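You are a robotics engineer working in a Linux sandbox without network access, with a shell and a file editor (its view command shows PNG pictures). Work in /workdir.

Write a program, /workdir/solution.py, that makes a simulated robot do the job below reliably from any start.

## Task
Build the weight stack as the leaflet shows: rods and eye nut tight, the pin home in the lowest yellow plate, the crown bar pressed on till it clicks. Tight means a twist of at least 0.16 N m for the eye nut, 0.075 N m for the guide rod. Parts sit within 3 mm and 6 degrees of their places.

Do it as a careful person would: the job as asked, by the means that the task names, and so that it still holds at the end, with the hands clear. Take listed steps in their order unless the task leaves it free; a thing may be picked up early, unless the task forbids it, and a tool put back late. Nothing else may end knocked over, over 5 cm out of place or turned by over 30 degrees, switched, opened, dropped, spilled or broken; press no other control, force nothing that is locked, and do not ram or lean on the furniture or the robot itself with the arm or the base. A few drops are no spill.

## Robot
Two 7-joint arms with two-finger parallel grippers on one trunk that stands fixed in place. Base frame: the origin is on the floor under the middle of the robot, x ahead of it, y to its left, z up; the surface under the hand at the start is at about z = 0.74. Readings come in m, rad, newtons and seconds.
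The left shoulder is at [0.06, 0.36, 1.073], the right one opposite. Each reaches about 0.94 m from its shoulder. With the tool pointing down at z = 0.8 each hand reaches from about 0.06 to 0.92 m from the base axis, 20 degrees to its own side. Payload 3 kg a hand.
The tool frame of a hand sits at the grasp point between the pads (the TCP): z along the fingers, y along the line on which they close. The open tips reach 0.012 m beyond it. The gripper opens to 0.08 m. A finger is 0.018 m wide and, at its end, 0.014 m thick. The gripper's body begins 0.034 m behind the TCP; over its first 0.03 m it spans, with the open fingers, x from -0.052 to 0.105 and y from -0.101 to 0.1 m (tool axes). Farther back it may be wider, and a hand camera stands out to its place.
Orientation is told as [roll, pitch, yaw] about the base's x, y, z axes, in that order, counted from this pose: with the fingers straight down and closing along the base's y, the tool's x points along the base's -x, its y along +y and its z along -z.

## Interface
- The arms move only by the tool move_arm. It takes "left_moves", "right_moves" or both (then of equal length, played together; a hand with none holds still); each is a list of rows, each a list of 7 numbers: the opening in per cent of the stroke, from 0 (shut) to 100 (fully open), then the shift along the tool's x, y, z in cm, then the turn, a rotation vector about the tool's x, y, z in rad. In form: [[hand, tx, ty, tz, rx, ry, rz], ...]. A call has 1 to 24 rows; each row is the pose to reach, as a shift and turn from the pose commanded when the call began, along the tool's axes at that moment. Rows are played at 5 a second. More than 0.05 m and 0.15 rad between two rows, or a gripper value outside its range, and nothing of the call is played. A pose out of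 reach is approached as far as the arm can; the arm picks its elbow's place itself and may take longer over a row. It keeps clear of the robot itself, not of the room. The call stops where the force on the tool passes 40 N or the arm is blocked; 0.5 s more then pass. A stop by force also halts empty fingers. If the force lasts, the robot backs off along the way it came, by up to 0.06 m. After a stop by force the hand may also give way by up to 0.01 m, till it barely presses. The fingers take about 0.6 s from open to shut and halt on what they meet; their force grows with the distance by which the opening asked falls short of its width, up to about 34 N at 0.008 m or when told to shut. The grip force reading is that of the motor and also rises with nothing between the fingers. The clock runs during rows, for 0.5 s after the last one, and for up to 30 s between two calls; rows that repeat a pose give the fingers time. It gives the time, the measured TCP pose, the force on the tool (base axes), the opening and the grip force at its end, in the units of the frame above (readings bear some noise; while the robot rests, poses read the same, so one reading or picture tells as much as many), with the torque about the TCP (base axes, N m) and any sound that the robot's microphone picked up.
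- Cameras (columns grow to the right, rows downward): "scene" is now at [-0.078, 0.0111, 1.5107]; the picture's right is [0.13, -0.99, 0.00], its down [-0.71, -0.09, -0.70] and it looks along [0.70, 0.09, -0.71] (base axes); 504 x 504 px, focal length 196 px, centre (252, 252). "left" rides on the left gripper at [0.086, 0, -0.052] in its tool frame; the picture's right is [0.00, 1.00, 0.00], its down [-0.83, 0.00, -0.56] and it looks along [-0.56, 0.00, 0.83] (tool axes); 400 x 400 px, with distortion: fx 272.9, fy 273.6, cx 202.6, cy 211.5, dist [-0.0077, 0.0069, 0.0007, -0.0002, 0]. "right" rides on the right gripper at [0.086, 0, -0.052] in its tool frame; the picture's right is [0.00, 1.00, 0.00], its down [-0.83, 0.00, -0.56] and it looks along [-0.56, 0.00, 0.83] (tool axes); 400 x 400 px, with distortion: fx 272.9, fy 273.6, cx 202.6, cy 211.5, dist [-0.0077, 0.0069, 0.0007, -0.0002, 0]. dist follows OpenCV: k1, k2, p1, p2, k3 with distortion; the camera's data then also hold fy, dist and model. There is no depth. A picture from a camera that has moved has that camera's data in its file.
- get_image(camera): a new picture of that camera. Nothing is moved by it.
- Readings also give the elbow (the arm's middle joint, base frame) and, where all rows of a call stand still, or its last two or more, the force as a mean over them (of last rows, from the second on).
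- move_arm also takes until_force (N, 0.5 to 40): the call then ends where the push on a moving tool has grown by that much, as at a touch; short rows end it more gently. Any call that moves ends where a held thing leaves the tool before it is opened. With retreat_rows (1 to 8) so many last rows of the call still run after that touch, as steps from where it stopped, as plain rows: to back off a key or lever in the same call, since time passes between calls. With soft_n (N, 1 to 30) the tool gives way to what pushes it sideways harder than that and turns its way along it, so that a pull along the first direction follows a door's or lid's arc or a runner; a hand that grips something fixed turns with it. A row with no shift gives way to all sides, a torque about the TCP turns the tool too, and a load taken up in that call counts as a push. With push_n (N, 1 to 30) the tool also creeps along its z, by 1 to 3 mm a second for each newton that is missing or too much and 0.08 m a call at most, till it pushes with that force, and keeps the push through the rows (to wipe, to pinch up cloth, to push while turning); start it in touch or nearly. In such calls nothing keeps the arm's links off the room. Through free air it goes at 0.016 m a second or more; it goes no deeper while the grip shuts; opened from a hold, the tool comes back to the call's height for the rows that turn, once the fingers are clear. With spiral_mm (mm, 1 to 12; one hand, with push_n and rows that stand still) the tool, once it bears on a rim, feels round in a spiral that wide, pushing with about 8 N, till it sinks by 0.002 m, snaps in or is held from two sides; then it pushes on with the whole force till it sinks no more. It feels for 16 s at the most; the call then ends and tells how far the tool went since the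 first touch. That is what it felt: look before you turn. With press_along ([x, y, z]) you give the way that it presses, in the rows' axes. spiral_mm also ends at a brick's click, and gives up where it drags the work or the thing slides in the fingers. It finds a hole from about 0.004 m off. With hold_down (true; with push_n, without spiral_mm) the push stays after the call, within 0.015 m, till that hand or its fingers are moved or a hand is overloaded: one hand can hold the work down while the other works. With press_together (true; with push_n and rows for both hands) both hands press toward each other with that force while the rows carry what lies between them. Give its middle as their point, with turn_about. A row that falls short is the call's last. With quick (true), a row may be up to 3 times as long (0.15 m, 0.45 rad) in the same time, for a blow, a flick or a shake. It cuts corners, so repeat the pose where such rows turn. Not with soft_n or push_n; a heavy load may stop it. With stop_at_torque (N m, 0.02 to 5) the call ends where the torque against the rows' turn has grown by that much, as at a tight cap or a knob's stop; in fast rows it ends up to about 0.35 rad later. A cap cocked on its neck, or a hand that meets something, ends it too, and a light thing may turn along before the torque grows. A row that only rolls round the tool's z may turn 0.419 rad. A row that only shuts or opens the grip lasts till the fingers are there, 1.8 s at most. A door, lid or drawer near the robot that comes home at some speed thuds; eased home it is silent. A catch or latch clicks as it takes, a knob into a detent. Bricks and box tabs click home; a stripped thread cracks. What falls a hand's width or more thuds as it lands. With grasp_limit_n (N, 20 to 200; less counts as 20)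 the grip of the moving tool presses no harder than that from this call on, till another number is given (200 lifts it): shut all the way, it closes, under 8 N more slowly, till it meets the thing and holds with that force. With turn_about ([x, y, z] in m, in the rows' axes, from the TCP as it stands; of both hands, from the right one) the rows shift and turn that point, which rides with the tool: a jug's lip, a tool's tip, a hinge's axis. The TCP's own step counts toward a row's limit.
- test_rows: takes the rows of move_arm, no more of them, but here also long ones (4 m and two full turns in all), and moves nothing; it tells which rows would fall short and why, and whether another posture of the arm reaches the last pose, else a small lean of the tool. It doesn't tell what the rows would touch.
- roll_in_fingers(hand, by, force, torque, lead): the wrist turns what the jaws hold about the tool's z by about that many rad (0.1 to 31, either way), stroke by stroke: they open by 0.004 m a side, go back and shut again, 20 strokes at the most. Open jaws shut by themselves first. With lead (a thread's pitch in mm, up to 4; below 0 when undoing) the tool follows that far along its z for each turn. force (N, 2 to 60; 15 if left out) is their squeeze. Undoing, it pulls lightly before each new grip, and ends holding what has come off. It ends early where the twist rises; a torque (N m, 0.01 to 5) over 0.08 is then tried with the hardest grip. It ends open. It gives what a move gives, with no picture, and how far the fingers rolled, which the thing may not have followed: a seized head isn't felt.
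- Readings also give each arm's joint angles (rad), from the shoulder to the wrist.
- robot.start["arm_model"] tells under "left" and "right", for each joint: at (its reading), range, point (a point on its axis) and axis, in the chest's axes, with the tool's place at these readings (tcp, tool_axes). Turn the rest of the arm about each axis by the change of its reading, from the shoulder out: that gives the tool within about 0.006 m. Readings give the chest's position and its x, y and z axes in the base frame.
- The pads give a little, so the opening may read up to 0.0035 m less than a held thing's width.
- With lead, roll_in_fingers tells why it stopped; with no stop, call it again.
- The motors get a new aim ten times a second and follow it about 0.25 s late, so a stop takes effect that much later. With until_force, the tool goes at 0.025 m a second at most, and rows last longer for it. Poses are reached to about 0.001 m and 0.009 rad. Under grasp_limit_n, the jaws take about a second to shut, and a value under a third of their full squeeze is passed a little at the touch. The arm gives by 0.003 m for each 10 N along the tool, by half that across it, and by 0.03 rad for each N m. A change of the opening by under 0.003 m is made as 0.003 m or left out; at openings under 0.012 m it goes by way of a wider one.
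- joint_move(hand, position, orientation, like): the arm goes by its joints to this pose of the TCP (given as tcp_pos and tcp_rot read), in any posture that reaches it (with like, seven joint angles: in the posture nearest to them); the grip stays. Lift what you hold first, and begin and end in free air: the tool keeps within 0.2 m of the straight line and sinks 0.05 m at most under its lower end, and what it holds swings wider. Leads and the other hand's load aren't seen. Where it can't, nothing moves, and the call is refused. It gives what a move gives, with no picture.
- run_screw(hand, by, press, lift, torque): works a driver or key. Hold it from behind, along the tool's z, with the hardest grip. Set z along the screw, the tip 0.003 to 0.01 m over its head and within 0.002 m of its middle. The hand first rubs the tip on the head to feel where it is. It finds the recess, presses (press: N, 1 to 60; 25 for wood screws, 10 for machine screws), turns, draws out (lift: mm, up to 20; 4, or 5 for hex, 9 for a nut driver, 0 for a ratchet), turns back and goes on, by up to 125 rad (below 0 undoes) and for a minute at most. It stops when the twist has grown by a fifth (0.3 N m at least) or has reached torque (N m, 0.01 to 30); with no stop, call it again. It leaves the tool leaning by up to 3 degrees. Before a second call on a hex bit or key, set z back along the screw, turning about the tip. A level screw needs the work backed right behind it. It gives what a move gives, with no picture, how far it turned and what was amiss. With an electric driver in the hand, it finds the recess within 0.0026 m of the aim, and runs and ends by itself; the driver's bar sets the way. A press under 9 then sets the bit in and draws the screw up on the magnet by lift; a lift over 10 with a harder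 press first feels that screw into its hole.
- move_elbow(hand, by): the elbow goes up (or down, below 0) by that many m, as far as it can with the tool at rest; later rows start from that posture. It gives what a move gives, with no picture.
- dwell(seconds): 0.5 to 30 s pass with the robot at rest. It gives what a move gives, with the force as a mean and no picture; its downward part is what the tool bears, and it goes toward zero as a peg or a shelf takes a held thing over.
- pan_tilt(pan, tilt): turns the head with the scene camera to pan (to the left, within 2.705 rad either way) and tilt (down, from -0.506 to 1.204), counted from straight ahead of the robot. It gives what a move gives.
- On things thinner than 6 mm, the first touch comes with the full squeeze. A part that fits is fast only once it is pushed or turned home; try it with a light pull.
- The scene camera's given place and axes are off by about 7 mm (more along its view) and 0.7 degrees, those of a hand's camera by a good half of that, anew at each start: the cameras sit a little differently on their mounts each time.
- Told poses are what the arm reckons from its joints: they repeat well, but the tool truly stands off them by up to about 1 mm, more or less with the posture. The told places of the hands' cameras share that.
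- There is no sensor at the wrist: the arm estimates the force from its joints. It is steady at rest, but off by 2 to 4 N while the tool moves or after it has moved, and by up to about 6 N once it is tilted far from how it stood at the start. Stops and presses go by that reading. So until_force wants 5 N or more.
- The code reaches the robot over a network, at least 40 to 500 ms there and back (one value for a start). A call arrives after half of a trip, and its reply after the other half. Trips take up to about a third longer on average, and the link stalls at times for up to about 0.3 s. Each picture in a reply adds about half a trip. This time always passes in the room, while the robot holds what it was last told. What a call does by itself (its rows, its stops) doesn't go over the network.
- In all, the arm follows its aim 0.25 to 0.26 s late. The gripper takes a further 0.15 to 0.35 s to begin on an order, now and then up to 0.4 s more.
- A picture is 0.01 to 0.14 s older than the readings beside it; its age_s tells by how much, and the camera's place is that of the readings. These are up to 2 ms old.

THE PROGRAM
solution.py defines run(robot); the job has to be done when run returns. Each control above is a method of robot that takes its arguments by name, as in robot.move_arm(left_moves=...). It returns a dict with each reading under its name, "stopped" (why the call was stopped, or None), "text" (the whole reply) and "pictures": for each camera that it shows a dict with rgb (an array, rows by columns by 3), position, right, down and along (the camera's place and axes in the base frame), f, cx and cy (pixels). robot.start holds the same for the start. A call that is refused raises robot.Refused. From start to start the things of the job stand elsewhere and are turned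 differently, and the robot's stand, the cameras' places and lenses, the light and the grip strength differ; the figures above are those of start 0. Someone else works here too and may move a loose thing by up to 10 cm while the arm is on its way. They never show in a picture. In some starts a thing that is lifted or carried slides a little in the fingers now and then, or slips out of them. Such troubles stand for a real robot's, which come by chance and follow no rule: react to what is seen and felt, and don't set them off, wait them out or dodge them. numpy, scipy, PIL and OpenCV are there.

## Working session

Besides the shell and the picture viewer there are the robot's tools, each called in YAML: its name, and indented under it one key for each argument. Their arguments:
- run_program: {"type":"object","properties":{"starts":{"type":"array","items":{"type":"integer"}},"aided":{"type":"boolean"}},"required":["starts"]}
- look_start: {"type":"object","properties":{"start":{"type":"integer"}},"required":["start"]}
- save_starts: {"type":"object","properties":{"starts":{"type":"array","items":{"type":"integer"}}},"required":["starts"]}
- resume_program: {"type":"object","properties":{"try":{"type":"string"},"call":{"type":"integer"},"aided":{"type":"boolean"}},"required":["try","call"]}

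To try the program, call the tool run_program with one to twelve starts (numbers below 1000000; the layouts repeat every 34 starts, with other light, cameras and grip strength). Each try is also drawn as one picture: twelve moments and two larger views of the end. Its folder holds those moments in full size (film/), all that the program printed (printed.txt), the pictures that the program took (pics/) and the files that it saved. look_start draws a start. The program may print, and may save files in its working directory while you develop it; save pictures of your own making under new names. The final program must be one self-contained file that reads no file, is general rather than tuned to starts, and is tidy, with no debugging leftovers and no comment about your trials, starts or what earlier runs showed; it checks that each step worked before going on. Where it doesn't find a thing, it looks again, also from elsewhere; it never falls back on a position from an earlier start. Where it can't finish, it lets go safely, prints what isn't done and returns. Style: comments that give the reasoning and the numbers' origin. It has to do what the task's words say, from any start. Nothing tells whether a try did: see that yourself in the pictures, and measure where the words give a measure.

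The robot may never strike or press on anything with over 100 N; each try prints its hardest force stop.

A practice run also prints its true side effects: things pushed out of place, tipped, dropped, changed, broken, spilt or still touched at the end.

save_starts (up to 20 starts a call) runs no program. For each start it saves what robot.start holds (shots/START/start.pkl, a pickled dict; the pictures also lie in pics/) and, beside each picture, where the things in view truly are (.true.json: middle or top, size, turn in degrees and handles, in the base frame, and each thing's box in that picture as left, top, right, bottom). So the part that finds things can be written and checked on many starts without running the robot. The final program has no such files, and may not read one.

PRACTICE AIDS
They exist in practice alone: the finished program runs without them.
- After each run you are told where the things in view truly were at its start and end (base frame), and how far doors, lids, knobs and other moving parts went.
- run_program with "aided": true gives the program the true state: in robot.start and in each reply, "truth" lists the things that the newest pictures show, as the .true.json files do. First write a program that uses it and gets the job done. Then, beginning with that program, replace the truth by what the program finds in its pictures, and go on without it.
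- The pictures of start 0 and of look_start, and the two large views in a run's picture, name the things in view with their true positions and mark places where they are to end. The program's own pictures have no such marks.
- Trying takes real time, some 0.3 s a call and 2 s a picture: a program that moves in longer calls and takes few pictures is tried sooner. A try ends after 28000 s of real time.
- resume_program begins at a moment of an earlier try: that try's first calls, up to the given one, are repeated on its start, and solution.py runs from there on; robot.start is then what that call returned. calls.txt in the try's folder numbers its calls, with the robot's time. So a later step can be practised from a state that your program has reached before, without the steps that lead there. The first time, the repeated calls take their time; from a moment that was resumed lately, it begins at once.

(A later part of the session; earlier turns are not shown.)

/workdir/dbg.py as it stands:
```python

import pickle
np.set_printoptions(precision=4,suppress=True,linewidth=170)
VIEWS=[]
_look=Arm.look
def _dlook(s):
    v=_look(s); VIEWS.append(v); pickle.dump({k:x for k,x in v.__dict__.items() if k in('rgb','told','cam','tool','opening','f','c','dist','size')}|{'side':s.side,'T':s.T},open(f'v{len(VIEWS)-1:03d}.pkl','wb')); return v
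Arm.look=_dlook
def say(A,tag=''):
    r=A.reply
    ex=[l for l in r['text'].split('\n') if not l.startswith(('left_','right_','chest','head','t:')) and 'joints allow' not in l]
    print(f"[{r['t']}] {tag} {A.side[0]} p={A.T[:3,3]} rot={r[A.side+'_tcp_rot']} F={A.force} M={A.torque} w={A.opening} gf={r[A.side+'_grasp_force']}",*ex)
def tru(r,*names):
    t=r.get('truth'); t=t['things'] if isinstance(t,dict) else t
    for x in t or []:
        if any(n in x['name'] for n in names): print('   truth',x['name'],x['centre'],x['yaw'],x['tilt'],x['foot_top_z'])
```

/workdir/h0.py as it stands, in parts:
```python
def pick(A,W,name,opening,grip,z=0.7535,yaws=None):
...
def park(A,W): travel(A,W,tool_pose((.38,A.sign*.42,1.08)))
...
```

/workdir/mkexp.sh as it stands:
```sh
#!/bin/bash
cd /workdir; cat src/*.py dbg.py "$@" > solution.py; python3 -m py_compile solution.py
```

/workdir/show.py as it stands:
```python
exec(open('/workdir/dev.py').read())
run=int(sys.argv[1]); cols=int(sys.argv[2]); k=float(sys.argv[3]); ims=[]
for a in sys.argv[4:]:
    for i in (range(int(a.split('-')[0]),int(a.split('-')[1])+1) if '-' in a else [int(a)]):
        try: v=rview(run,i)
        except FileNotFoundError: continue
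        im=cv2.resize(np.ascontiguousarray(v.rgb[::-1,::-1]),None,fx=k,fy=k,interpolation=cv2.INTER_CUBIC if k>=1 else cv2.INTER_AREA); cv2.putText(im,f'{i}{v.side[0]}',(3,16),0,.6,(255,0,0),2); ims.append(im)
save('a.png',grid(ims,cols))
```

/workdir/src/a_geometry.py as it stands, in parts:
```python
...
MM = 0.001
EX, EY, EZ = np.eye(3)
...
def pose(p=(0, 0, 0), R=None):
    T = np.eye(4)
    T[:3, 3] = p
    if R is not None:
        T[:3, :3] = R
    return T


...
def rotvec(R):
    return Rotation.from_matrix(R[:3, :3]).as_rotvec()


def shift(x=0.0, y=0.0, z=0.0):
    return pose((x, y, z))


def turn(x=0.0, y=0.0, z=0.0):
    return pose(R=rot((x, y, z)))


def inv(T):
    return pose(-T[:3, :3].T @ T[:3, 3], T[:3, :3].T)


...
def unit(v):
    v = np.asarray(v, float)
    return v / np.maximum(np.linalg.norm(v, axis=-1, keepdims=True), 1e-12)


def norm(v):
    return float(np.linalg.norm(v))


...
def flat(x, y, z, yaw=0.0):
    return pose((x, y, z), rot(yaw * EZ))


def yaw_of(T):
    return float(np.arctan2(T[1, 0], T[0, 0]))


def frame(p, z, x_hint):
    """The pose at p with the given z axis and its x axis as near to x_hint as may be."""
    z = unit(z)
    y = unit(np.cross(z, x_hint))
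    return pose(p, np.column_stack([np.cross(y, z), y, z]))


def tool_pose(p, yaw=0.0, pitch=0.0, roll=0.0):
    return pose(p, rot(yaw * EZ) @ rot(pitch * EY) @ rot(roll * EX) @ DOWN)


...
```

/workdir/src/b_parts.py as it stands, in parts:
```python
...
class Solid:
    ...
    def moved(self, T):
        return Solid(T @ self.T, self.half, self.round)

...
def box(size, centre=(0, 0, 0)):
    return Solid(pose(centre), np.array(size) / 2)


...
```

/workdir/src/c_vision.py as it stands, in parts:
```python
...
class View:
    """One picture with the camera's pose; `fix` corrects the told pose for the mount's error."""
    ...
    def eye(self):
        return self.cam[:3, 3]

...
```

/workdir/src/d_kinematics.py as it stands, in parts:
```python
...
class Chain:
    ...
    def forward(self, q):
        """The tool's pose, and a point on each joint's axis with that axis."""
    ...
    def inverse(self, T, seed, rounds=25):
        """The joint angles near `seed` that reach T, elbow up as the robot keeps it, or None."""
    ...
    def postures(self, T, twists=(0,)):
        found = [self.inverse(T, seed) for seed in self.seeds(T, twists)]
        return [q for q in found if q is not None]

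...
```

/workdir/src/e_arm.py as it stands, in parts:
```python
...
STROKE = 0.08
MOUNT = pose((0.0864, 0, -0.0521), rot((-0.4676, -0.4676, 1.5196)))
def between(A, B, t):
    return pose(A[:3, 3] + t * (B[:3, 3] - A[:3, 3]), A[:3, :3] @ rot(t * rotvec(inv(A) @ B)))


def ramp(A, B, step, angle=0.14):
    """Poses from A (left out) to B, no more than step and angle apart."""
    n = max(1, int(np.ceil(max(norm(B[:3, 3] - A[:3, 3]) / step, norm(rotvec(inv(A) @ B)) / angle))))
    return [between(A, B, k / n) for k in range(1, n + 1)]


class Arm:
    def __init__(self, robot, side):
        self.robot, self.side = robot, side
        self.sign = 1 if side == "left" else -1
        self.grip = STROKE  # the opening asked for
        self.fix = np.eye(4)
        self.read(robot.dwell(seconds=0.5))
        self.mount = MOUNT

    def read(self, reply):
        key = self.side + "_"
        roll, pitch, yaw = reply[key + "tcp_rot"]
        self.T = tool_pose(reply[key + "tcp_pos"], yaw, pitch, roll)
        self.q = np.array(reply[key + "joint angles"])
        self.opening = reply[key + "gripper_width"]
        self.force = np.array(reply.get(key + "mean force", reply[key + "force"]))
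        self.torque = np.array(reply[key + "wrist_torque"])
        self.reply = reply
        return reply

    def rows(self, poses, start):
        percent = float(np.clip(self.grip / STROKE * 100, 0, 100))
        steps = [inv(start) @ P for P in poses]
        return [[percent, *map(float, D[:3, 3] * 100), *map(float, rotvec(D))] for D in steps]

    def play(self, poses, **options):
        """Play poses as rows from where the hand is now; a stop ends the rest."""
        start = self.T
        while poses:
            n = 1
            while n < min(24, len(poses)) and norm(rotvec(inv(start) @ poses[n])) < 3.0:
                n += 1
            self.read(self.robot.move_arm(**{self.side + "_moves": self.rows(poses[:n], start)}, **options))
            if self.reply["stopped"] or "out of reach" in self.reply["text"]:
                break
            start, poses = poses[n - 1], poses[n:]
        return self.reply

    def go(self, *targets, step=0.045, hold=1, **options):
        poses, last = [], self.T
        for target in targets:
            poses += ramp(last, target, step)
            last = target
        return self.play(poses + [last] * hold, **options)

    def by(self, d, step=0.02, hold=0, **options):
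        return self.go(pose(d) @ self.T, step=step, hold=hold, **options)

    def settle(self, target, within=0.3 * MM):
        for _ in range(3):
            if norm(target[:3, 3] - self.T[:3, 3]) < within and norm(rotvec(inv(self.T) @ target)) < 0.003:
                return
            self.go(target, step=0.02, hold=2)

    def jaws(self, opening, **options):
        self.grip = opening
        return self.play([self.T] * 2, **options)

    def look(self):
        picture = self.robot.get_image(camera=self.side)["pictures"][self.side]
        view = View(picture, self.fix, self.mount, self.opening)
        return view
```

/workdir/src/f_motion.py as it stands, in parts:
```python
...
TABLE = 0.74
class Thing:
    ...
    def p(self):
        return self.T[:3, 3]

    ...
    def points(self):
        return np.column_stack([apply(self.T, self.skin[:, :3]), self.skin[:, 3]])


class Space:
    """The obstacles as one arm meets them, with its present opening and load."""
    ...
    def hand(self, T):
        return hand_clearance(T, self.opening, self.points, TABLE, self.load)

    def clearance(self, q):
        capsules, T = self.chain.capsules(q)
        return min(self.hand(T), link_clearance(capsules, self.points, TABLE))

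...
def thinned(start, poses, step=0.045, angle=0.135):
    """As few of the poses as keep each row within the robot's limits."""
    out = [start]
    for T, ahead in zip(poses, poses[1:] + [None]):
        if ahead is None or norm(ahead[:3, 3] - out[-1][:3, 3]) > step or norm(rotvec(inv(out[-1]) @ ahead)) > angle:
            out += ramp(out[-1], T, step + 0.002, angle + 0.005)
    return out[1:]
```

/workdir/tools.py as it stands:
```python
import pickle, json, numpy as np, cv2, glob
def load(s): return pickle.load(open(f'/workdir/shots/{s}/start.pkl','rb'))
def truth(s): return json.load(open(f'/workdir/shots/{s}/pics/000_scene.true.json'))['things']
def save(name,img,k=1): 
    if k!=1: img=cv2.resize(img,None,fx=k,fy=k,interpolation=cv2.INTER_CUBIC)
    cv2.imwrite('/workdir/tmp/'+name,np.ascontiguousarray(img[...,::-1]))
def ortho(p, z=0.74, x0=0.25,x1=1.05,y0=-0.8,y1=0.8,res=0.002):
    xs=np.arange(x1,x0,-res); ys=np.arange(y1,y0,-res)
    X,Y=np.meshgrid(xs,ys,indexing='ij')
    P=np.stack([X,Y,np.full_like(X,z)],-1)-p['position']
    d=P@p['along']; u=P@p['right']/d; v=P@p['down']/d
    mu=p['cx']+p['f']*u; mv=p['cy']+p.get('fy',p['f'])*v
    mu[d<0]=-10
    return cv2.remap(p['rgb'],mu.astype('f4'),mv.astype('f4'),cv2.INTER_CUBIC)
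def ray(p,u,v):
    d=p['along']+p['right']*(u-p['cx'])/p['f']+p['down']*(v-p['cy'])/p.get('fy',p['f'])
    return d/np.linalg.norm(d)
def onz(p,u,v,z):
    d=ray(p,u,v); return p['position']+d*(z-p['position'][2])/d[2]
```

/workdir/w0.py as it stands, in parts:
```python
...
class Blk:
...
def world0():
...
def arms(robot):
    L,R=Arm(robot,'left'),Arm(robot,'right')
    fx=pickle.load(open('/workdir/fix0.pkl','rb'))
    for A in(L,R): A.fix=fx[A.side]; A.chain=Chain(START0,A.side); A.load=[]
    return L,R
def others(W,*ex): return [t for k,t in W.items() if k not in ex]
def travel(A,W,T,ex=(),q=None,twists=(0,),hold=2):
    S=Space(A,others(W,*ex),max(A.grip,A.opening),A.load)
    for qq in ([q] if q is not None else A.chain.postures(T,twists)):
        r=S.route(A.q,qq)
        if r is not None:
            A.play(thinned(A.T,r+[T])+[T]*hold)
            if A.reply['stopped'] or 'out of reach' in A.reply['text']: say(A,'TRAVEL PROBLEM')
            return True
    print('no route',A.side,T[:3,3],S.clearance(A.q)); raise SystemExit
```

```bash
cd /workdir; grep -v truth runs/009_start0/printed.txt | cut -c1-260 | head -40; python3 show.py 9 6 0.6 0-11
```

```text
pick buf2 left 0.0013 5.76 0
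[432.0] lifted l p=[0.7937 0.3459 0.7939] rot=[-0.007, -0.004, -0.529] F=[ 0.   -0.72  1.63] M=[-0.08 -0.02 -0.2 ] w=0.0288 gf=0.1
[446.2] down l p=[0.6103 0.155  0.9698] rot=[-0.009, -0.002, -2.631] F=[0.1 0.1 0.6] M=[ 0.04 -0.11  0.  ] w=0.0288 gf=0.0
[447.7] open l p=[0.6104 0.155  0.9699] rot=[-0.009, -0.002, -2.639] F=[0.28 0.32 0.65] M=[-0.01 -0.03 -0.02] w=0.0397 gf=0.1
pick buf3 right -0.0021 0.52 -0.2
[469.6] lifted r p=[ 0.8252 -0.0877  0.7936] rot=[0.005, -0.204, 0.518] F=[ 0.46  0.22 -0.88] M=[ 0.35 -0.01 -0.16] w=0.0282 gf=1.0 stops so far: 1, the hardest at 40 N
[483.8] down r p=[0.6105 0.0646 0.969 ] rot=[0.002, -0.202, 2.616] F=[-0.5 -0.2  1. ] M=[ 0.22 -0.09  0.07] w=0.0282 gf=0.7 stops so far: 1, the hardest at 40 N
[485.1] open r p=[0.6105 0.0646 0.9691] rot=[0.002, -0.202, 2.616] F=[-0.48 -0.29  1.04] M=[ 0.23 -0.08  0.06] w=0.04 gf=0.0 heard: thud stops so far: 1, the hardest at 40 N
[500.8] standby r p=[ 0.6107 -0.039   0.9627] rot=[0.009, 1.309, -1.566] F=[ 2.77 -0.94 -1.98] M=[0.52 0.04 0.38] w=0.0502 gf=0.0 stops so far: 1, the hardest at 40 N
pick red1 left 0.0001 4.99 0
[512.8] lifted l p=[0.5724 0.5924 0.7937] rot=[-0.002, -0.004, -1.291] F=[-0.08  1.09 -1.83] M=[-0.09 -0.04 -0.11] w=0.0358 gf=34.2 stops so far: 1, the hardest at 40 N
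[524.6] down l p=[0.6099 0.1099 0.9667] rot=[-0.002, -0.004, -1.569] F=[-1.5 -0.4 -1.5] M=[ 0.07 -0.17 -0.35] w=0.0358 gf=34.3 stops so far: 1, the hardest at 40 N
[527.0] in r p=[0.6099 0.0522 0.9627] rot=[-0.005, 1.307, -1.574] F=[ 3.4 -0.5 -3.7] M=[0.67 0.09 0.47] w=0.0502 gf=0.1 stops so far: 1, the hardest at 40 N
[529.1] shut r p=[0.6097 0.052  0.9628] rot=[-0.007, 1.307, -1.576] F=[ 3.19 -0.83 -4.02] M=[0.68 0.16 0.57] w=0.0358 gf=33.9 stops so far: 1, the hardest at 40 N
[524.6]  l p=[0.6099 0.1099 0.9667] rot=[-0.002, -0.004, -1.569] F=[-1.5 -0.4 -1.5] M=[ 0.07 -0.17 -0.35] w=0.0358 gf=34.3 stops so far: 1, the hardest at 40 N
[531.9] left l p=[0.6099 0.1095 1.0471] rot=[-0.003, -0.004, -1.569] F=[-0.9  1.7 -1.5] M=[-0.15 -0.14 -0.22] w=0.0499 gf=0.0 stops so far: 1, the hardest at 40 N
[533.0]  r p=[0.6098 0.052  0.9623] rot=[-0.007, 1.3, -1.576] F=[ 2.92 -0.39 -2.63] M=[0.31 0.   0.4 ] w=0.0358 gf=34.6 stops so far: 1, the hardest at 40 N
[535.9] lowered r p=[0.6096 0.0524 0.7906] rot=[-0.007, 1.3, -1.576] F=[ 1.9  -3.08 -1.5 ] M=[0.15 0.11 0.42] w=0.0358 gf=34.2 stops so far: 1, the hardest at 40 N
[537.2] open r p=[0.6097 0.0537 0.7921] rot=[-0.009, 1.309, -1.578] F=[ 2.56 -1.55 -3.61] M=[0.31 0.01 0.4 ] w=0.0499 gf=0.1 stops so far: 1, the hardest at 40 N
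[552.7] standby l p=[0.6107 0.2596 0.9628] rot=[0.0, 1.304, 1.574] F=[ 0.86 -0.4   0.96] M=[-0.25  0.03 -0.1 ] w=0.0499 gf=0.0 stops so far: 1, the hardest at 40 N
pick red0 right -0.002 -0.05 0
[565.4] lifted r p=[ 0.5652 -0.1058  0.7927] rot=[0.002, 0.001, -0.054] F=[-0.83  0.25 -4.88] M=[ 0.15 -0.04 -0.2 ] w=0.0358 gf=34.5 stops so far: 1, the hardest at 40 N
[578.7] down r p=[0.6094 0.111  0.9661] rot=[-0.003, -0.005, 1.572] F=[ 0.  -0.2 -3.8] M=[0.19 0.   0.18] w=0.0358 gf=33.7 stops so far: 1, the hardest at 40 N
[581.1] in l p=[0.6095 0.1679 0.963 ] rot=[-0.004, 1.313, 1.568] F=[0.8 0.1 0.2] M=[-0.23 -0.21 -0.18] w=0.0499 gf=0.1 stops so far: 1, the hardest at 40 N
[583.2] shut l p=[0.6095 0.1682 0.9629] rot=[-0.007, 1.313, 1.566] F=[0.56 0.03 0.41] M=[-0.15 -0.2  -0.18] w=0.0358 gf=34.1 stops so far: 1, the hardest at 40 N
[578.7]  r p=[0.6094 0.111  0.9661] rot=[-0.003, -0.005, 1.572] F=[ 0.  -0.2 -3.8] M=[0.19 0.   0.18] w=0.0358 gf=33.7 stops so far: 1, the hardest at 40 N
[586.0] left r p=[0.6097 0.1101 1.0463] rot=[-0.002, -0.005, 1.572] F=[ 0.   0.8 -1.7] M=[ 0.15  0.04 -0.06] w=0.0499 gf=0.1 stops so far: 1, the hardest at 40 N
[587.1]  l p=[0.6095 0.1681 0.9623] rot=[-0.005, 1.306, 1.568] F=[ 0.99 -0.44 -0.13] M=[-0.05 -0.12 -0.27] w=0.0358 gf=34.0 stops so far: 1, the hardest at 40 N
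[589.8] lowered l p=[0.6096 0.168  0.8029] rot=[-0.007, 1.307, 1.565] F=[0.39 3.51 0.72] M=[ 0.01 -0.17 -0.01] w=0.0358 gf=34.2 stops so far: 1, the hardest at 40 N
[591.3] open l p=[0.6096 0.1672 0.8041] rot=[-0.007, 1.307, 1.565] F=[ 0.15  1.78 -0.76] M=[-0.19 -0.17  0.  ] w=0.0499 gf=0.1 stops so far: 1, the hardest at 40 N
```

View /workdir/tmp/a.png

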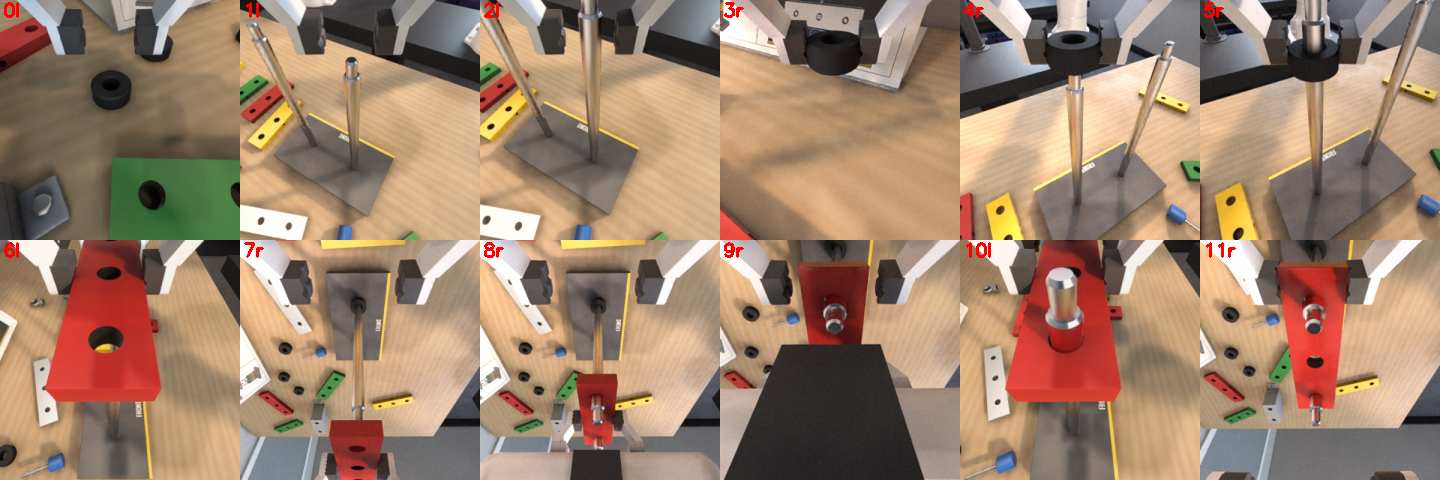

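```bash
cd /workdir; sed -n 68,100p runs/009_start0/calls.txt | cut -c1-200; cat >> dbg.py <<'E'
_read=Arm.read
def _dread(s,r):
    _read(s,r)
    t=r['text']
    if r['stopped'] or any(k in t for k in('out of reach','leant','blocked','click','crack','refus')):
        ex=[l for l in t.split('\n') if not l.startswith(('left_','right_','chest','head','t:')) and 'joints allow' not in l]
        print(f"   !! [{r['t']}] {s.side} p={s.T[:3,3]} F={s.force}",*ex)
    return r
Arm.read=_dread
E
```

```text
68 415.5 s dwell
69 416.6 s dwell
70 418.1 s move_arm
71 422.9 s move_arm
72 424.2 s move_arm
73 425.4 s move_arm
74 426.6 s move_arm
75 427.8 s move_arm
76 429.9 s move_arm
77 432.0 s move_arm
78 432.1 s get_image
79 437.7 s move_arm
80 438.7 s move_arm
81 439.7 s move_arm
82 440.9 s move_arm
83 442.1 s move_arm
84 443.3 s move_arm
85 443.4 s get_image
86 446.2 s move_arm
87 446.3 s get_image
88 447.7 s move_arm
89 449.1 s move_arm
90 454.7 s move_arm
91 455.7 s move_arm
92 461.8 s move_arm
93 463.1 s move_arm
94 464.3 s move_arm
95 465.5 s move_arm
96 466.6 s move_arm
97 468.0 s move_arm
98 469.6 s move_arm
99 469.7 s get_image
100 475.4 s move_arm
```

View /workdir/runs/009_start0/film.png

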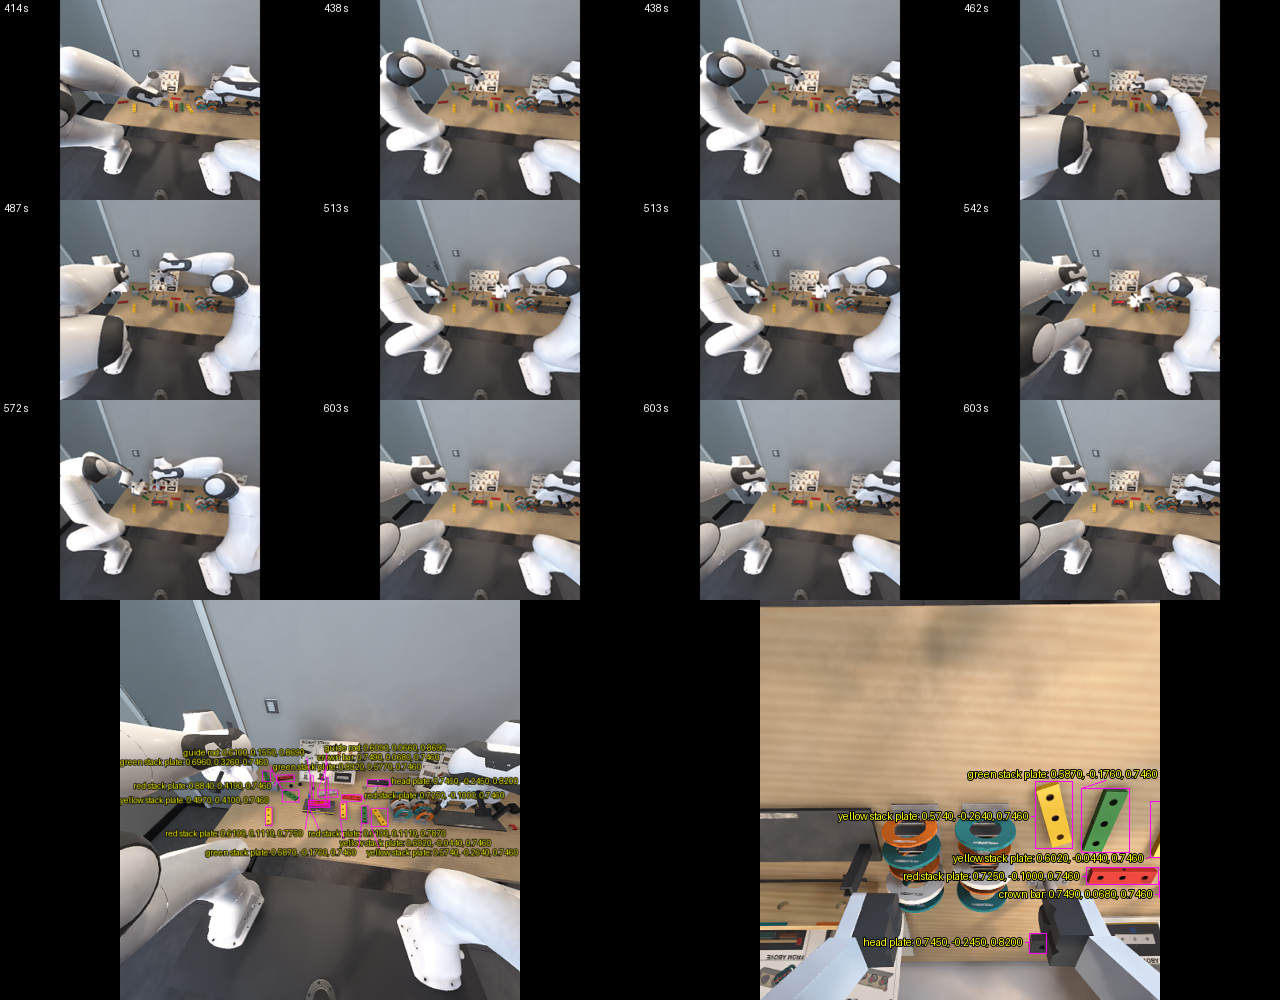

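```bash
cd /workdir; cat > exp4.py <<'E'
_play=Arm.play
def _p(s,poses,**o):
    q=s.q; r=_play(s,poses,**o)
    for T in poses:
        q2=s.chain.inverse(T,q); q=q if q2 is None else q2
    print(r['t'],s.side[0],len(poses),'err',(s.T[:3,3]-poses[-1][:3,3])*1000,rotvec(inv(poses[-1])@s.T),s.q.round(2),q.round(2),s.force)
    return r
Arm.play=_p
def run(robot):
    L,R=arms(robot); W=world0()
    A=L;A.grip=.04; A.by((0,0,.07)); park(A,W)
    pick(R,W,'buf3',.045,.0265,yaws=np.arange(12)*np.pi/6)
E
./mkexp.sh w0.py h0.py exp4.py
```

```text
(no output)
```

resume_program:
  try: "009_start0"
  call: 88

```text
start 0: the program ran to its end; ended at 472 s after 12 calls; force stops 0; side effects: gs high1 is still touched; picture: runs/010_start0/film.png
truly, at the start (base frame, m): red stack plate middle [0.884, 0.419, 0.746], turned 112.0 degrees; red stack plate middle [0.566, -0.106, 0.746], turned -3.0 degrees; red stack plate middle [0.573, 0.593, 0.746], turned 106.0 degrees; red stack plate middle [0.725, -0.1, 0.746], turned -91.0 degrees; yellow stack plate middle [0.602, -0.044, 0.746], turned 2.0 degrees; yellow stack plate middle [0.497, 0.41, 0.746], turned -160.0 degrees; yellow stack plate middle [0.574, -0.264, 0.746], turned -159.0 degrees; green stack plate middle [0.892, 0.577, 0.746], turned 33.0 degrees; green stack plate middle [0.587, -0.176, 0.746], turned -3.0 degrees; green stack plate middle [0.696, 0.326, 0.746], turned 58.0 degrees; head plate middle [0.745, -0.245, 0.82], turned -90.0 degrees; selector pin middle [0.72, 0.197, 0.751], turned -70.0 degrees; rubber buffer middle [0.82, 0.283, 0.747], turned 45.0 degrees; rubber buffer middle [0.786, 0.181, 0.747], turned -82.0 degrees; rubber buffer middle [0.794, 0.346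, 0.747], turned -66.0 degrees; rubber buffer middle [0.825, -0.088, 0.747], turned -178.0 degrees
truly, at the end (base frame, m): red stack plate middle [0.884, 0.419, 0.746], turned 112.0 degrees; red stack plate middle [0.566, -0.106, 0.746], turned -3.0 degrees; red stack plate middle [0.573, 0.593, 0.746], turned 106.0 degrees; red stack plate middle [0.725, -0.1, 0.746], turned -91.0 degrees; yellow stack plate middle [0.602, -0.044, 0.746], turned 2.0 degrees; yellow stack plate middle [0.497, 0.41, 0.746], turned -160.0 degrees; yellow stack plate middle [0.574, -0.264, 0.746], turned -159.0 degrees; green stack plate middle [0.892, 0.577, 0.746], turned 33.0 degrees; green stack plate middle [0.587, -0.176, 0.746], turned -3.0 degrees; green stack plate middle [0.696, 0.326, 0.746], turned 58.0 degrees; head plate middle [0.745, -0.245, 0.82], turned -90.0 degrees; selector pin middle [0.72, 0.197, 0.751], turned -70.0 degrees; rubber buffer middle [0.82, 0.283, 0.747], turned 45.0 degrees; rubber buffer middle [0.786, 0.181, 0.747], turned -82.0 degrees; rubber buffer middle [0.794, 0.346, 0.747], turned -65.0 degrees; rubber buffer middle [0.825, -0.088, 0.787], turned -178.0 degrees
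451.3 l 4 err [ 0.1  0.6 -0.1] [-0.002  0.    -0.   ] [-0.55  0.25  0.96  1.96 -0.24  1.06 -2.12] [ 0.09  0.15  0.28  1.96 -0.05  1.04 -2.24] [-1.  -0.2 -1. ]
457.9 l 26 err [-0.8 -1.6 -0.3] [ 0.    -0.003  0.   ] [-0.78 -0.84  0.53  2.69  0.41  1.25 -0.55] [-0.16 -0.72 -0.02  2.7  -0.01  1.16 -0.17] [-0.15  0.56  1.15]
pick buf3 right -0.0021 0.52 -0.2
464.2 r 24 err [ 1.5 -2.4 -1. ] [0.0057 0.003  0.0035] [ 0.32  1.15  0.03  1.02  0.    0.78 -0.2 ] [ 0.32  1.14  0.03  1.03  0.01  0.77 -0.2 ] [-0.13 -0.28  0.3 ]
465.6 r 4 err [-0.5 -0.1  0.1] [-0.0035  0.001  -0.0024] [ 0.31  1.24  0.04  0.96  0.01  0.75 -0.21] [ 0.32  1.24  0.03  0.96  0.02  0.75 -0.21] [ 0.37 -0.32  0.42]
466.8 r 3 err [ 0.7 -0.1  0.2] [-0.0035  0.001  -0.0024] [ 0.31  1.25  0.04  0.95  0.01  0.76 -0.21] [ 0.32  1.24  0.03  0.96  0.01  0.75 -0.21] [-0.23  0.3  -0.17]
468.0 r 3 err [-0.5  0.   0. ] [ 0.0011 -0.006   0.0055] [ 0.32  1.23  0.04  0.97  0.01  0.73 -0.2 ] [ 0.32  1.24  0.03  0.96  0.01  0.75 -0.21] [ 0.07 -0.08 -0.45]
469.2 r 3 err [-0.4  0.1  0.1] [ 0.0053  0.004  -0.0033] [ 0.32  1.24  0.03  0.96  0.    0.75 -0.2 ] [ 0.32  1.24  0.03  0.96  0.01  0.75 -0.21] [ 0.96 -0.66 -0.92]
470.6 r 2 err [0. 0. 0.] [0. 0. 0.] [ 0.32  1.24  0.03  0.96  0.    0.75 -0.2 ] [ 0.32  1.24  0.03  0.96  0.01  0.75 -0.2 ] [ 0.94 -0.7  -0.98]
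472.1 r 5 err [ 0.6 -0.1  0.2] [0. 0. 0.] [ 0.32  1.15  0.04  1.02  0.    0.78 -0.2 ] [ 0.32  1.14  0.02  1.03  0.02  0.78 -0.21] [-0.45  0.56 -1.3 ]
[472.1] lifted r p=[ 0.8252 -0.088   0.7938] rot=[-0.006, -0.196, 0.527] F=[-0.45  0.56 -1.3 ] M=[ 0.22  0.01 -0.19] w=0.0275 gf=5.6
```

```bash
cd /workdir; cat > solution.py <<'E'
def run(robot):
    print([l for l in robot.start['text'].split('\n') if not l.startswith(('chest','head'))])
E
cat > tmp/s3.py <<'E'
exec(open('dev.py').read())
log=pickle.load(open('runs/006_start0/log.pkl','rb')); S=load(0)
for arm in('left','right'):
    C=Chain(S,arm); D=[]
    for e in log:
        if e['arm']!=arm: continue
        st=e['st']; r,p,y=st[arm+'_tcp_rot']; T=tool_pose(st[arm+'_tcp_pos'],y,p,r); F=C.forward(np.array(st[arm+'_joint angles']))[0]; V=View(e['pic']).told@inv(MOUNT)
        d=lambda A,B:np.r_[(inv(A)@B)[:3,3],rotvec(inv(A)@B)]*1000
        D.append(np.r_[d(T,F),d(T,V),d(F,V)])
    D=np.array(D); print(arm,'std tcp-fk, tcp-cam, fk-cam\n',D.std(0).reshape(3,6).round(2),'\n',D.mean(0).reshape(3,6).round(2))
E
python3 tmp/s3.py
```

```text
left std tcp-fk, tcp-cam, fk-cam
 [[0.33 0.47 0.48 0.84 1.03 1.12]
 [0.4  0.37 0.24 0.68 0.74 0.55]
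 [0.46 0.59 0.55 0.59 0.96 1.05]] 
 [[ 0.03  0.37 -0.24  0.27 -0.14 -0.66]
 [-0.42 -0.49 -0.27  0.06 -0.17  0.58]
 [-0.44 -0.85 -0.03 -0.21 -0.03  1.24]]Traceback (most recent call last):
  File "/workdir/tmp/s3.py", line 7, in <module>
    st=e['st']; r,p,y=st[arm+'_tcp_rot']; T=tool_pose(st[arm+'_tcp_pos'],y,p,r); F=C.forward(np.array(st[arm+'_joint angles']))[0]; V=View(e['pic']).told@inv(MOUNT)
                      ~~^^^^^^^^^^^^^^^^
KeyError: 'right_tcp_rot'
```

resume_program:
  try: "009_start0"
  call: 92

```text
start 0: the program ran to its end; ended at 462 s after 0 calls; force stops 0; side effects: none; picture: runs/011_start0/film.png
truly, at the start (base frame, m): red stack plate middle [0.884, 0.419, 0.746], turned 112.0 degrees; red stack plate middle [0.566, -0.106, 0.746], turned -3.0 degrees; red stack plate middle [0.573, 0.593, 0.746], turned 106.0 degrees; red stack plate middle [0.725, -0.1, 0.746], turned -91.0 degrees; yellow stack plate middle [0.602, -0.044, 0.746], turned 2.0 degrees; yellow stack plate middle [0.497, 0.41, 0.746], turned -160.0 degrees; yellow stack plate middle [0.574, -0.264, 0.746], turned -159.0 degrees; green stack plate middle [0.892, 0.577, 0.746], turned 33.0 degrees; green stack plate middle [0.587, -0.176, 0.746], turned -3.0 degrees; green stack plate middle [0.696, 0.326, 0.746], turned 58.0 degrees; head plate middle [0.745, -0.245, 0.82], turned -90.0 degrees; selector pin middle [0.72, 0.197, 0.751], turned -70.0 degrees; rubber buffer middle [0.82, 0.283, 0.747], turned 45.0 degrees; rubber buffer middle [0.786, 0.181, 0.747], turned -82.0 degrees; rubber buffer middle [0.794, 0.346, 0.747], turned -66.0 degrees; rubber buffer middle [0.825, -0.088, 0.747], turned -178.0 degrees
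truly, at the end (base frame, m): red stack plate middle [0.884, 0.419, 0.746], turned 112.0 degrees; red stack plate middle [0.566, -0.106, 0.746], turned -3.0 degrees; red stack plate middle [0.573, 0.593, 0.746], turned 106.0 degrees; red stack plate middle [0.725, -0.1, 0.746], turned -91.0 degrees; yellow stack plate middle [0.602, -0.044, 0.746], turned 2.0 degrees; yellow stack plate middle [0.497, 0.41, 0.746], turned -160.0 degrees; yellow stack plate middle [0.574, -0.264, 0.746], turned -159.0 degrees; green stack plate middle [0.892, 0.577, 0.746], turned 33.0 degrees; green stack plate middle [0.587, -0.176, 0.746], turned -3.0 degrees; green stack plate middle [0.696, 0.326, 0.746], turned 58.0 degrees; head plate middle [0.745, -0.245, 0.82], turned -90.0 degrees; selector pin middle [0.72, 0.197, 0.751], turned -70.0 degrees; rubber buffer middle [0.825, -0.088, 0.747], turned -178.0 degrees; crown bar middle [0.749, 0.068, 0.746], turned -70.0 degrees; guide rod middle [0.61, 0.156, 0.869], turned 7.0 degrees; guide rod middle [0.609, 0.066, 0.869], turned -46.0 degrees
['t: 461.8', 'left_tcp_pos: [0.3791, 0.4185, 1.0801]', 'left_tcp_rot: [0.0, -0.007, 0.004]', 'left_force: [-0.8, 0.2, 0.8]', 'left_mean force: [-0.86, 0.13, 0.71]', 'left_wrist_torque: [-0.14, -0.23, 0.1]', 'left_gripper_width: 0.0397', 'left_grasp_force: 0.1', 'left_joint angles: [-0.78, -0.846, 0.524, 2.693, 0.408, 1.243, -0.546]', 'left_elbow: [-0.0461, 0.1979, 1.336]', 'right_tcp_pos: [0.8272, -0.0903, 0.7931]', 'right_tcp_rot: [0.0, -0.199, 0.518]', 'right_force: [-0.5, 0.4, -0.9]', 'right_mean force: [-0.62, 0.55, -1.16]', 'right_wrist_torque: [0.21, -0.07, 0.12]', 'right_gripper_width: 0.0451', 'right_grasp_force: 0.1', 'right_joint angles: [0.312, 1.154, 0.035, 1.012, 0.01, 0.78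, -0.202]', 'right_elbow: [0.3661, -0.258, 1.126]', "right joints allow a turn about the tool's z of: [2.443, -3.665]"]
```

```bash
cd /workdir; cat > solution.py <<'E'
def run(robot):
    print([l for l in robot.start['text'].split('\n') if not l.startswith(('chest','head','left'))])
E
```

```text
(no output)
```

resume_program:
  try: "009_start0"
  call: 96

```text
start 0: the program ran to its end; ended at 467 s after 0 calls; force stops 1, the hardest at 40 N; side effects: none; picture: runs/012_start0/film.png
truly, at the start (base frame, m): red stack plate middle [0.884, 0.419, 0.746], turned 112.0 degrees; red stack plate middle [0.566, -0.106, 0.746], turned -3.0 degrees; red stack plate middle [0.573, 0.593, 0.746], turned 106.0 degrees; red stack plate middle [0.725, -0.1, 0.746], turned -91.0 degrees; yellow stack plate middle [0.602, -0.044, 0.746], turned 2.0 degrees; yellow stack plate middle [0.497, 0.41, 0.746], turned -160.0 degrees; yellow stack plate middle [0.574, -0.264, 0.746], turned -159.0 degrees; green stack plate middle [0.892, 0.577, 0.746], turned 33.0 degrees; green stack plate middle [0.587, -0.176, 0.746], turned -3.0 degrees; green stack plate middle [0.696, 0.326, 0.746], turned 58.0 degrees; head plate middle [0.745, -0.245, 0.82], turned -90.0 degrees; selector pin middle [0.72, 0.197, 0.751], turned -70.0 degrees; rubber buffer middle [0.82, 0.283, 0.747], turned 45.0 degrees; rubber buffer middle [0.786, 0.181, 0.747], turned -82.0 degrees; rubber buffer middle [0.794, 0.346, 0.747], turned -66.0 degrees; rubber buffer middle [0.825, -0.088, 0.747], turned -178.0 degrees
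truly, at the end (base frame, m): red stack plate middle [0.884, 0.419, 0.746], turned 112.0 degrees; red stack plate middle [0.566, -0.106, 0.746], turned -3.0 degrees; red stack plate middle [0.573, 0.593, 0.746], turned 106.0 degrees; red stack plate middle [0.725, -0.1, 0.746], turned -91.0 degrees; yellow stack plate middle [0.602, -0.044, 0.746], turned 2.0 degrees; yellow stack plate middle [0.497, 0.41, 0.746], turned -160.0 degrees; yellow stack plate middle [0.574, -0.264, 0.746], turned -159.0 degrees; green stack plate middle [0.892, 0.577, 0.746], turned 33.0 degrees; green stack plate middle [0.587, -0.176, 0.746], turned -3.0 degrees; green stack plate middle [0.696, 0.326, 0.746], turned 58.0 degrees; selector pin middle [0.72, 0.197, 0.751], turned -70.0 degrees; rubber buffer middle [0.825, -0.088, 0.747], turned -178.0 degrees; crown bar middle [0.749, 0.068, 0.746], turned -70.0 degrees; guide rod middle [0.61, 0.156, 0.869], turned 7.0 degrees; guide rod middle [0.609, 0.066, 0.869], turned -46.0 degrees; weight stack leaflet middle [0.964, 0.089, 0.873], turned -89.0 degrees
['t: 466.6', 'right_tcp_pos: [0.825, -0.0879, 0.7537]', 'right_tcp_rot: [-0.002, -0.201, 0.52]', 'right_force: [0.6, -0.3, 0.3]', 'right_mean force: [0.67, -0.36, 0.29]', 'right_wrist_torque: [0.21, 0.18, 0.14]', 'right_gripper_width: 0.0451', 'right_grasp_force: 0.1', 'right_joint angles: [0.318, 1.239, 0.033, 0.96, 0.007, 0.745, -0.199]', 'right_elbow: [0.3681, -0.256, 1.098]', "right joints allow a turn about the tool's z of: [2.443, -3.665]", 'stops so far: 1, the hardest at 40 N']
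```

resume_program:
  try: "009_start0"
  call: 93

```text
start 0: the program ran to its end; ended at 463 s after 0 calls; force stops 1, the hardest at 40 N; side effects: none; picture: runs/013_start0/film.png
truly, at the start (base frame, m): red stack plate middle [0.884, 0.419, 0.746], turned 112.0 degrees; red stack plate middle [0.566, -0.106, 0.746], turned -3.0 degrees; red stack plate middle [0.573, 0.593, 0.746], turned 106.0 degrees; red stack plate middle [0.725, -0.1, 0.746], turned -91.0 degrees; yellow stack plate middle [0.602, -0.044, 0.746], turned 2.0 degrees; yellow stack plate middle [0.497, 0.41, 0.746], turned -160.0 degrees; yellow stack plate middle [0.574, -0.264, 0.746], turned -159.0 degrees; green stack plate middle [0.892, 0.577, 0.746], turned 33.0 degrees; green stack plate middle [0.587, -0.176, 0.746], turned -3.0 degrees; green stack plate middle [0.696, 0.326, 0.746], turned 58.0 degrees; head plate middle [0.745, -0.245, 0.82], turned -90.0 degrees; selector pin middle [0.72, 0.197, 0.751], turned -70.0 degrees; rubber buffer middle [0.82, 0.283, 0.747], turned 45.0 degrees; rubber buffer middle [0.786, 0.181, 0.747], turned -82.0 degrees; rubber buffer middle [0.794, 0.346, 0.747], turned -66.0 degrees; rubber buffer middle [0.825, -0.088, 0.747], turned -178.0 degrees
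truly, at the end (base frame, m): red stack plate middle [0.884, 0.419, 0.746], turned 112.0 degrees; red stack plate middle [0.566, -0.106, 0.746], turned -3.0 degrees; red stack plate middle [0.573, 0.593, 0.746], turned 106.0 degrees; red stack plate middle [0.725, -0.1, 0.746], turned -91.0 degrees; yellow stack plate middle [0.602, -0.044, 0.746], turned 2.0 degrees; yellow stack plate middle [0.497, 0.41, 0.746], turned -160.0 degrees; yellow stack plate middle [0.574, -0.264, 0.746], turned -159.0 degrees; green stack plate middle [0.892, 0.577, 0.746], turned 33.0 degrees; green stack plate middle [0.587, -0.176, 0.746], turned -3.0 degrees; green stack plate middle [0.696, 0.326, 0.746], turned 58.0 degrees; selector pin middle [0.72, 0.197, 0.751], turned -70.0 degrees; rubber buffer middle [0.825, -0.088, 0.747], turned -178.0 degrees; crown bar middle [0.749, 0.068, 0.746], turned -70.0 degrees; guide rod middle [0.61, 0.156, 0.869], turned 7.0 degrees; guide rod middle [0.609, 0.066, 0.869], turned -46.0 degrees; weight stack leaflet middle [0.964, 0.089, 0.873], turned -89.0 degrees
['t: 463.1', 'right_tcp_pos: [0.8241, -0.088, 0.7535]', 'right_tcp_rot: [0.0, -0.192, 0.527]', 'right_force: [-0.1, 0.0, 1.6]', 'right_mean force: [-4.35, -0.52, 4.1]', 'right_wrist_torque: [0.24, 0.1, 0.14]', 'right_gripper_width: 0.0451', 'right_grasp_force: 0.1', 'right_joint angles: [0.316, 1.241, 0.037, 0.953, 0.007, 0.759, -0.208]', 'right_elbow: [0.3691, -0.256, 1.097]', "right joints allow a turn about the tool's z of: [2.443, -3.665]", 'stops so far: 1, the hardest at 40 N', 'stopped in row 4 (right hand): the force on the tool passed its limit at 40 N (the readings are from after the stop); the commanded pose is now the measured one']
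```

```bash
cd /workdir
python3 - <<'E'
import re
s=open('/workdir/src/e_arm.py').read()
a=s.index('class Arm:')
s=s[:a]+'''class Arm:
    def __init__(self, robot, side):
        self.robot, self.side = robot, side
        self.sign = 1 if side == "left" else -1
        self.grip = STROKE  # the opening asked for
        self.fix = np.eye(4)
        self.read(robot.dwell(seconds=0.5))
        self.aim = self.T  # the pose commanded last: rows count from it
        self.mount = MOUNT

    def read(self, reply):
        key = self.side + "_"
        roll, pitch, yaw = reply[key + "tcp_rot"]
        self.T = tool_pose(reply[key + "tcp_pos"], yaw, pitch, roll)
        self.q = np.array(reply[key + "joint angles"])
        self.opening = reply[key + "gripper_width"]
        self.force = np.array(reply.get(key + "mean force", reply[key + "force"]))
        self.torque = np.array(reply[key + "wrist_torque"])
        self.reply = reply
        return reply

    def rows(self, poses):
        percent = float(np.clip(self.grip / STROKE * 100, 0, 100))
        steps = [inv(self.aim) @ P for P in poses]
        return [[percent, *map(float, D[:3, 3] * 100), *map(float, rotvec(D))] for D in steps]

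    def play(self, poses, **options):
        """Play poses as rows; False if the robot ended them early."""
        while poses:
            n = 1
            while n < min(24, len(poses)) and norm(rotvec(inv(self.aim) @ poses[n])) < 3.0:
                n += 1
            reply = self.read(self.robot.move_arm(**{self.side + "_moves": self.rows(poses[:n])}, **options))
            self.aim, poses = poses[n - 1], poses[n:]
            cut = bool(reply["stopped"]) or "commanded pose is now" in reply["text"] or "out of reach" in reply["text"]
            if cut or "push_n" in options or "soft_n" in options:
                self.aim = self.T
            if cut:
                return False
        return True

    def go(self, target, step=0.045, hold=1, **options):
        return self.play(ramp(self.aim, target, step) + [target] * hold, **options)

    def ease(self, target, **options):
        """A straight move that slows down toward its end, so that it cannot overshoot."""
        far = max(norm(target[:3, 3] - self.aim[:3, 3]), 1e-6)
        marks = [between(self.aim, target, 1 - d / far) for d in (0.012, 0.005, 0.0015) if d < far] + [target]
        return self.play(ramp(self.aim, marks[0], 0.015) + marks[1:] + [target], **options)

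    def by(self, d, step=0.02, hold=0, **options):
        return self.go(pose(d) @ self.aim, step=step, hold=hold, **options)

    def settle(self, target, within=0.4 * MM):
        """Joint friction leaves the tool up to 1 mm short: aim beyond by what is missing."""
        for _ in range(3):
            missing = target[:3, 3] - self.T[:3, 3]
            if norm(missing) < within:
                return
            self.by(0.8 * missing, hold=2)

    def jaws(self, opening, **options):
        self.grip = opening
        return self.play([self.aim] * 2, **options)

    def look(self):
        picture = self.robot.get_image(camera=self.side)["pictures"][self.side]
        view = View(picture, self.fix, self.mount, self.opening)
        return view
'''
open('/workdir/src/e_arm.py','w').write(s)
s=open('/workdir/w0.py').read().replace('thinned(A.T,','thinned(A.aim,'); open('/workdir/w0.py','w').write(s)
E
cat > h0.py <<'E'
def grasps(t,opening):
    for yaw in ([yaw_of(t.T),yaw_of(t.T)+np.pi] if t.kind!='buffer' else np.arange(12)*np.pi/6):
      for pitch in (0,-.2,-.35,.2,.35,.5,.65):
        for off in ((0,-.025,.025,-.05,.05) if t.kind not in('buffer','pin') else (0,)):
            z=TABLE+.0025+.012*np.cos(pitch)+.009*abs(np.sin(pitch))
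            yield tool_pose((t.p[0]+off*np.cos(yaw),t.p[1]+off*np.sin(yaw),z),yaw,pitch),abs(pitch)+10*abs(off)
def pick(arms_,W,name,opening,grip,cands=None):
    t=W[name]; best=None
    for A in arms_:
      S=Space(A,others(W,name),opening)
      for G,cost in sorted(cands or grasps(t,opening),key=lambda g:g[1]):
        if best and best[0]>0.002-0.01*cost: break
        if S.hand(G)<-.002: continue
        for q in A.chain.postures(G):
            c=min(S.clearance(q),0.002)*3-.004-0.01*cost-0.0005*abs(q[6]+.3)+.001*min(q[3],2)-.002
            if S.clearance(q)>-.002 and (best is None or c>best[0]): best=(c,G,q,cost,A)
    if best is None: print('no grasp',name); raise SystemExit
    c,G,q,cost,A=best
    A.grip=opening; P=G@shift(z=-.04)
    travel(A,W,P,q=A.chain.inverse(P,q)); A.ease(G)
    A.jaws(grip); A.held=inv(A.T)@t.T; W.pop(name); A.thing=t; A.cost=cost
    A.go(shift(z=.02)@G@shift(z=-.025),step=.02,hold=2); A.load=[s.moved(A.held) for s in t.part.solids]
    print('pick',name,A.side,round(cost,2),A.opening,A.reply[A.side+'_grasp_force'],A.force)
    if A.opening<0.01: print('LOST',name); raise SystemExit
    return A
def put(A,W,name,x,y,yaw=None):
    t=A.thing
    c=[flat(x,y,t.p[2]+.002,a)@pose(R=t.T[:3,:3])@inv(A.held) for a in (np.arange(24)*np.pi/12 if yaw is None else [yaw])]
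    G=min(c,key=lambda T:T[0,0]); travel(A,W,shift(z=.04)@G); A.ease(G); t.T=shift(z=-.002)@A.T@A.held; W[name]=t
    A.jaws(A.opening+.015); A.load=[]; A.by((0,0,.04))
def park(A,W): travel(A,W,tool_pose((.38,A.sign*.42,1.08)))
def over(A,W,target):
    c=[target@turn(z=a)@inv(A.held) for a in (0,np.pi)]
    return max(c,key=lambda T:T[1,0]*A.sign)
def side_pose(B,z):
    s=B.sign; t=np.radians(15); return frame((.61,.11+s*.058,z),np.array([0,-s*np.cos(t),-np.sin(t)]),EZ)
def assist(A,B,W,z_end):
    H=side_pose(B,.963); s=B.sign
    B.grip=.05; travel(B,W,shift(y=s*.09)@H)
    O=over(A,W,flat(.61,.11,1.003,np.pi/2)); travel(A,W,shift(z=.02)@O); A.ease(O); A.settle(O)
    A.by((0,0,-.044),step=.004,until_force=6)
    B.go(H,step=.015); B.jaws(0)
    A.jaws(.05); A.load=[]; A.by((0,0,.08))
    B.ease(side_pose(B,z_end)); B.jaws(.05); print('  assist',B.side,B.force,'thud' in B.reply['text']); B.by((0,s*.05,.02))
    park(A,W); park(B,W)
def buffer_on(A,W,y):
    Os=[flat(.61,y,1.003,a)@inv(A.held) for a in np.arange(24)*np.pi/12]
    O=max(Os,key=lambda T:-T[0,0])
    travel(A,W,shift(z=.02)@O); A.ease(O); A.settle(O)
    A.by((0,0,-.04),step=.004,until_force=6); A.jaws(.04); A.load=[]; A.by((0,0,.07)); park(A,W)
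E
cat > exp5.py <<'E'
def run(robot):
    L,R=arms(robot); W=world0(); other={L:R,R:L}
    park(R,W); park(L,W)
    for name,y in(('buf2',.155),('buf3',.065)):
        buffer_on(pick((L,R),W,name,.045,.0265),W,y)
    # friction drag of the far green plate
    t=W['green0']; u=unit((t.p-L.chain.points[1])*(1,1,0)); a=np.arctan2(u[1],u[0])
    G=tool_pose((*(t.p[:2]-0.02*np.array([np.cos(yaw_of(t.T)),np.sin(yaw_of(t.T))])),.772),a+np.pi,.55); print(G[:3,2],L.chain.postures(G))
    if not L.chain.postures(G): G=tool_pose(G[:3,3],a,-.35)
    L.grip=0; travel(L,W,G@shift(z=-.03)); L.ease(G); L.by((0,0,-.012),step=.002,until_force=5); say(L,'touch')
    L.by((0,0,-.002),hold=3); say(L,'press'); L.by(-.08*u,step=.008,hold=2); say(L,'dragged'); L.by((0,0,.06)); L.look()
    for x in robot.get_image(camera='left')['truth']:
        if 'green' in x['name'] and x['centre'][1]>.5: print(x['centre'],x['yaw']); t.T=flat(*x['centre'],np.radians(x['yaw']))
    park(L,W)
    for k,name in enumerate('red0 red1 red2 red3 yellow0 yellow1 yellow2 green0 green1 green2'.split()):
        A=pick((L,R),W,name,.052,0)
        if A.cost>0.01: put(A,W,name,.48,.33*A.sign); A=pick((A,),W,name,.052,0)
        assist(A,other[A],W,max(.79,.778+k*.012+.006))
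        W['stack']=Thing('stack',Blk(box((.036,.13,.012*(k+1)))),flat(.61,.11,.772+.006*(k+1)))
E
./mkexp.sh w0.py h0.py exp5.py; python3 -c "
exec(open('dev.py').read()); print(tool_pose((0,0,0),0,.5)[:3,:3])"
```

```text
[[-0.8776  0.     -0.4794]
 [ 0.      1.      0.    ]
 [ 0.4794  0.     -0.8776]]
```

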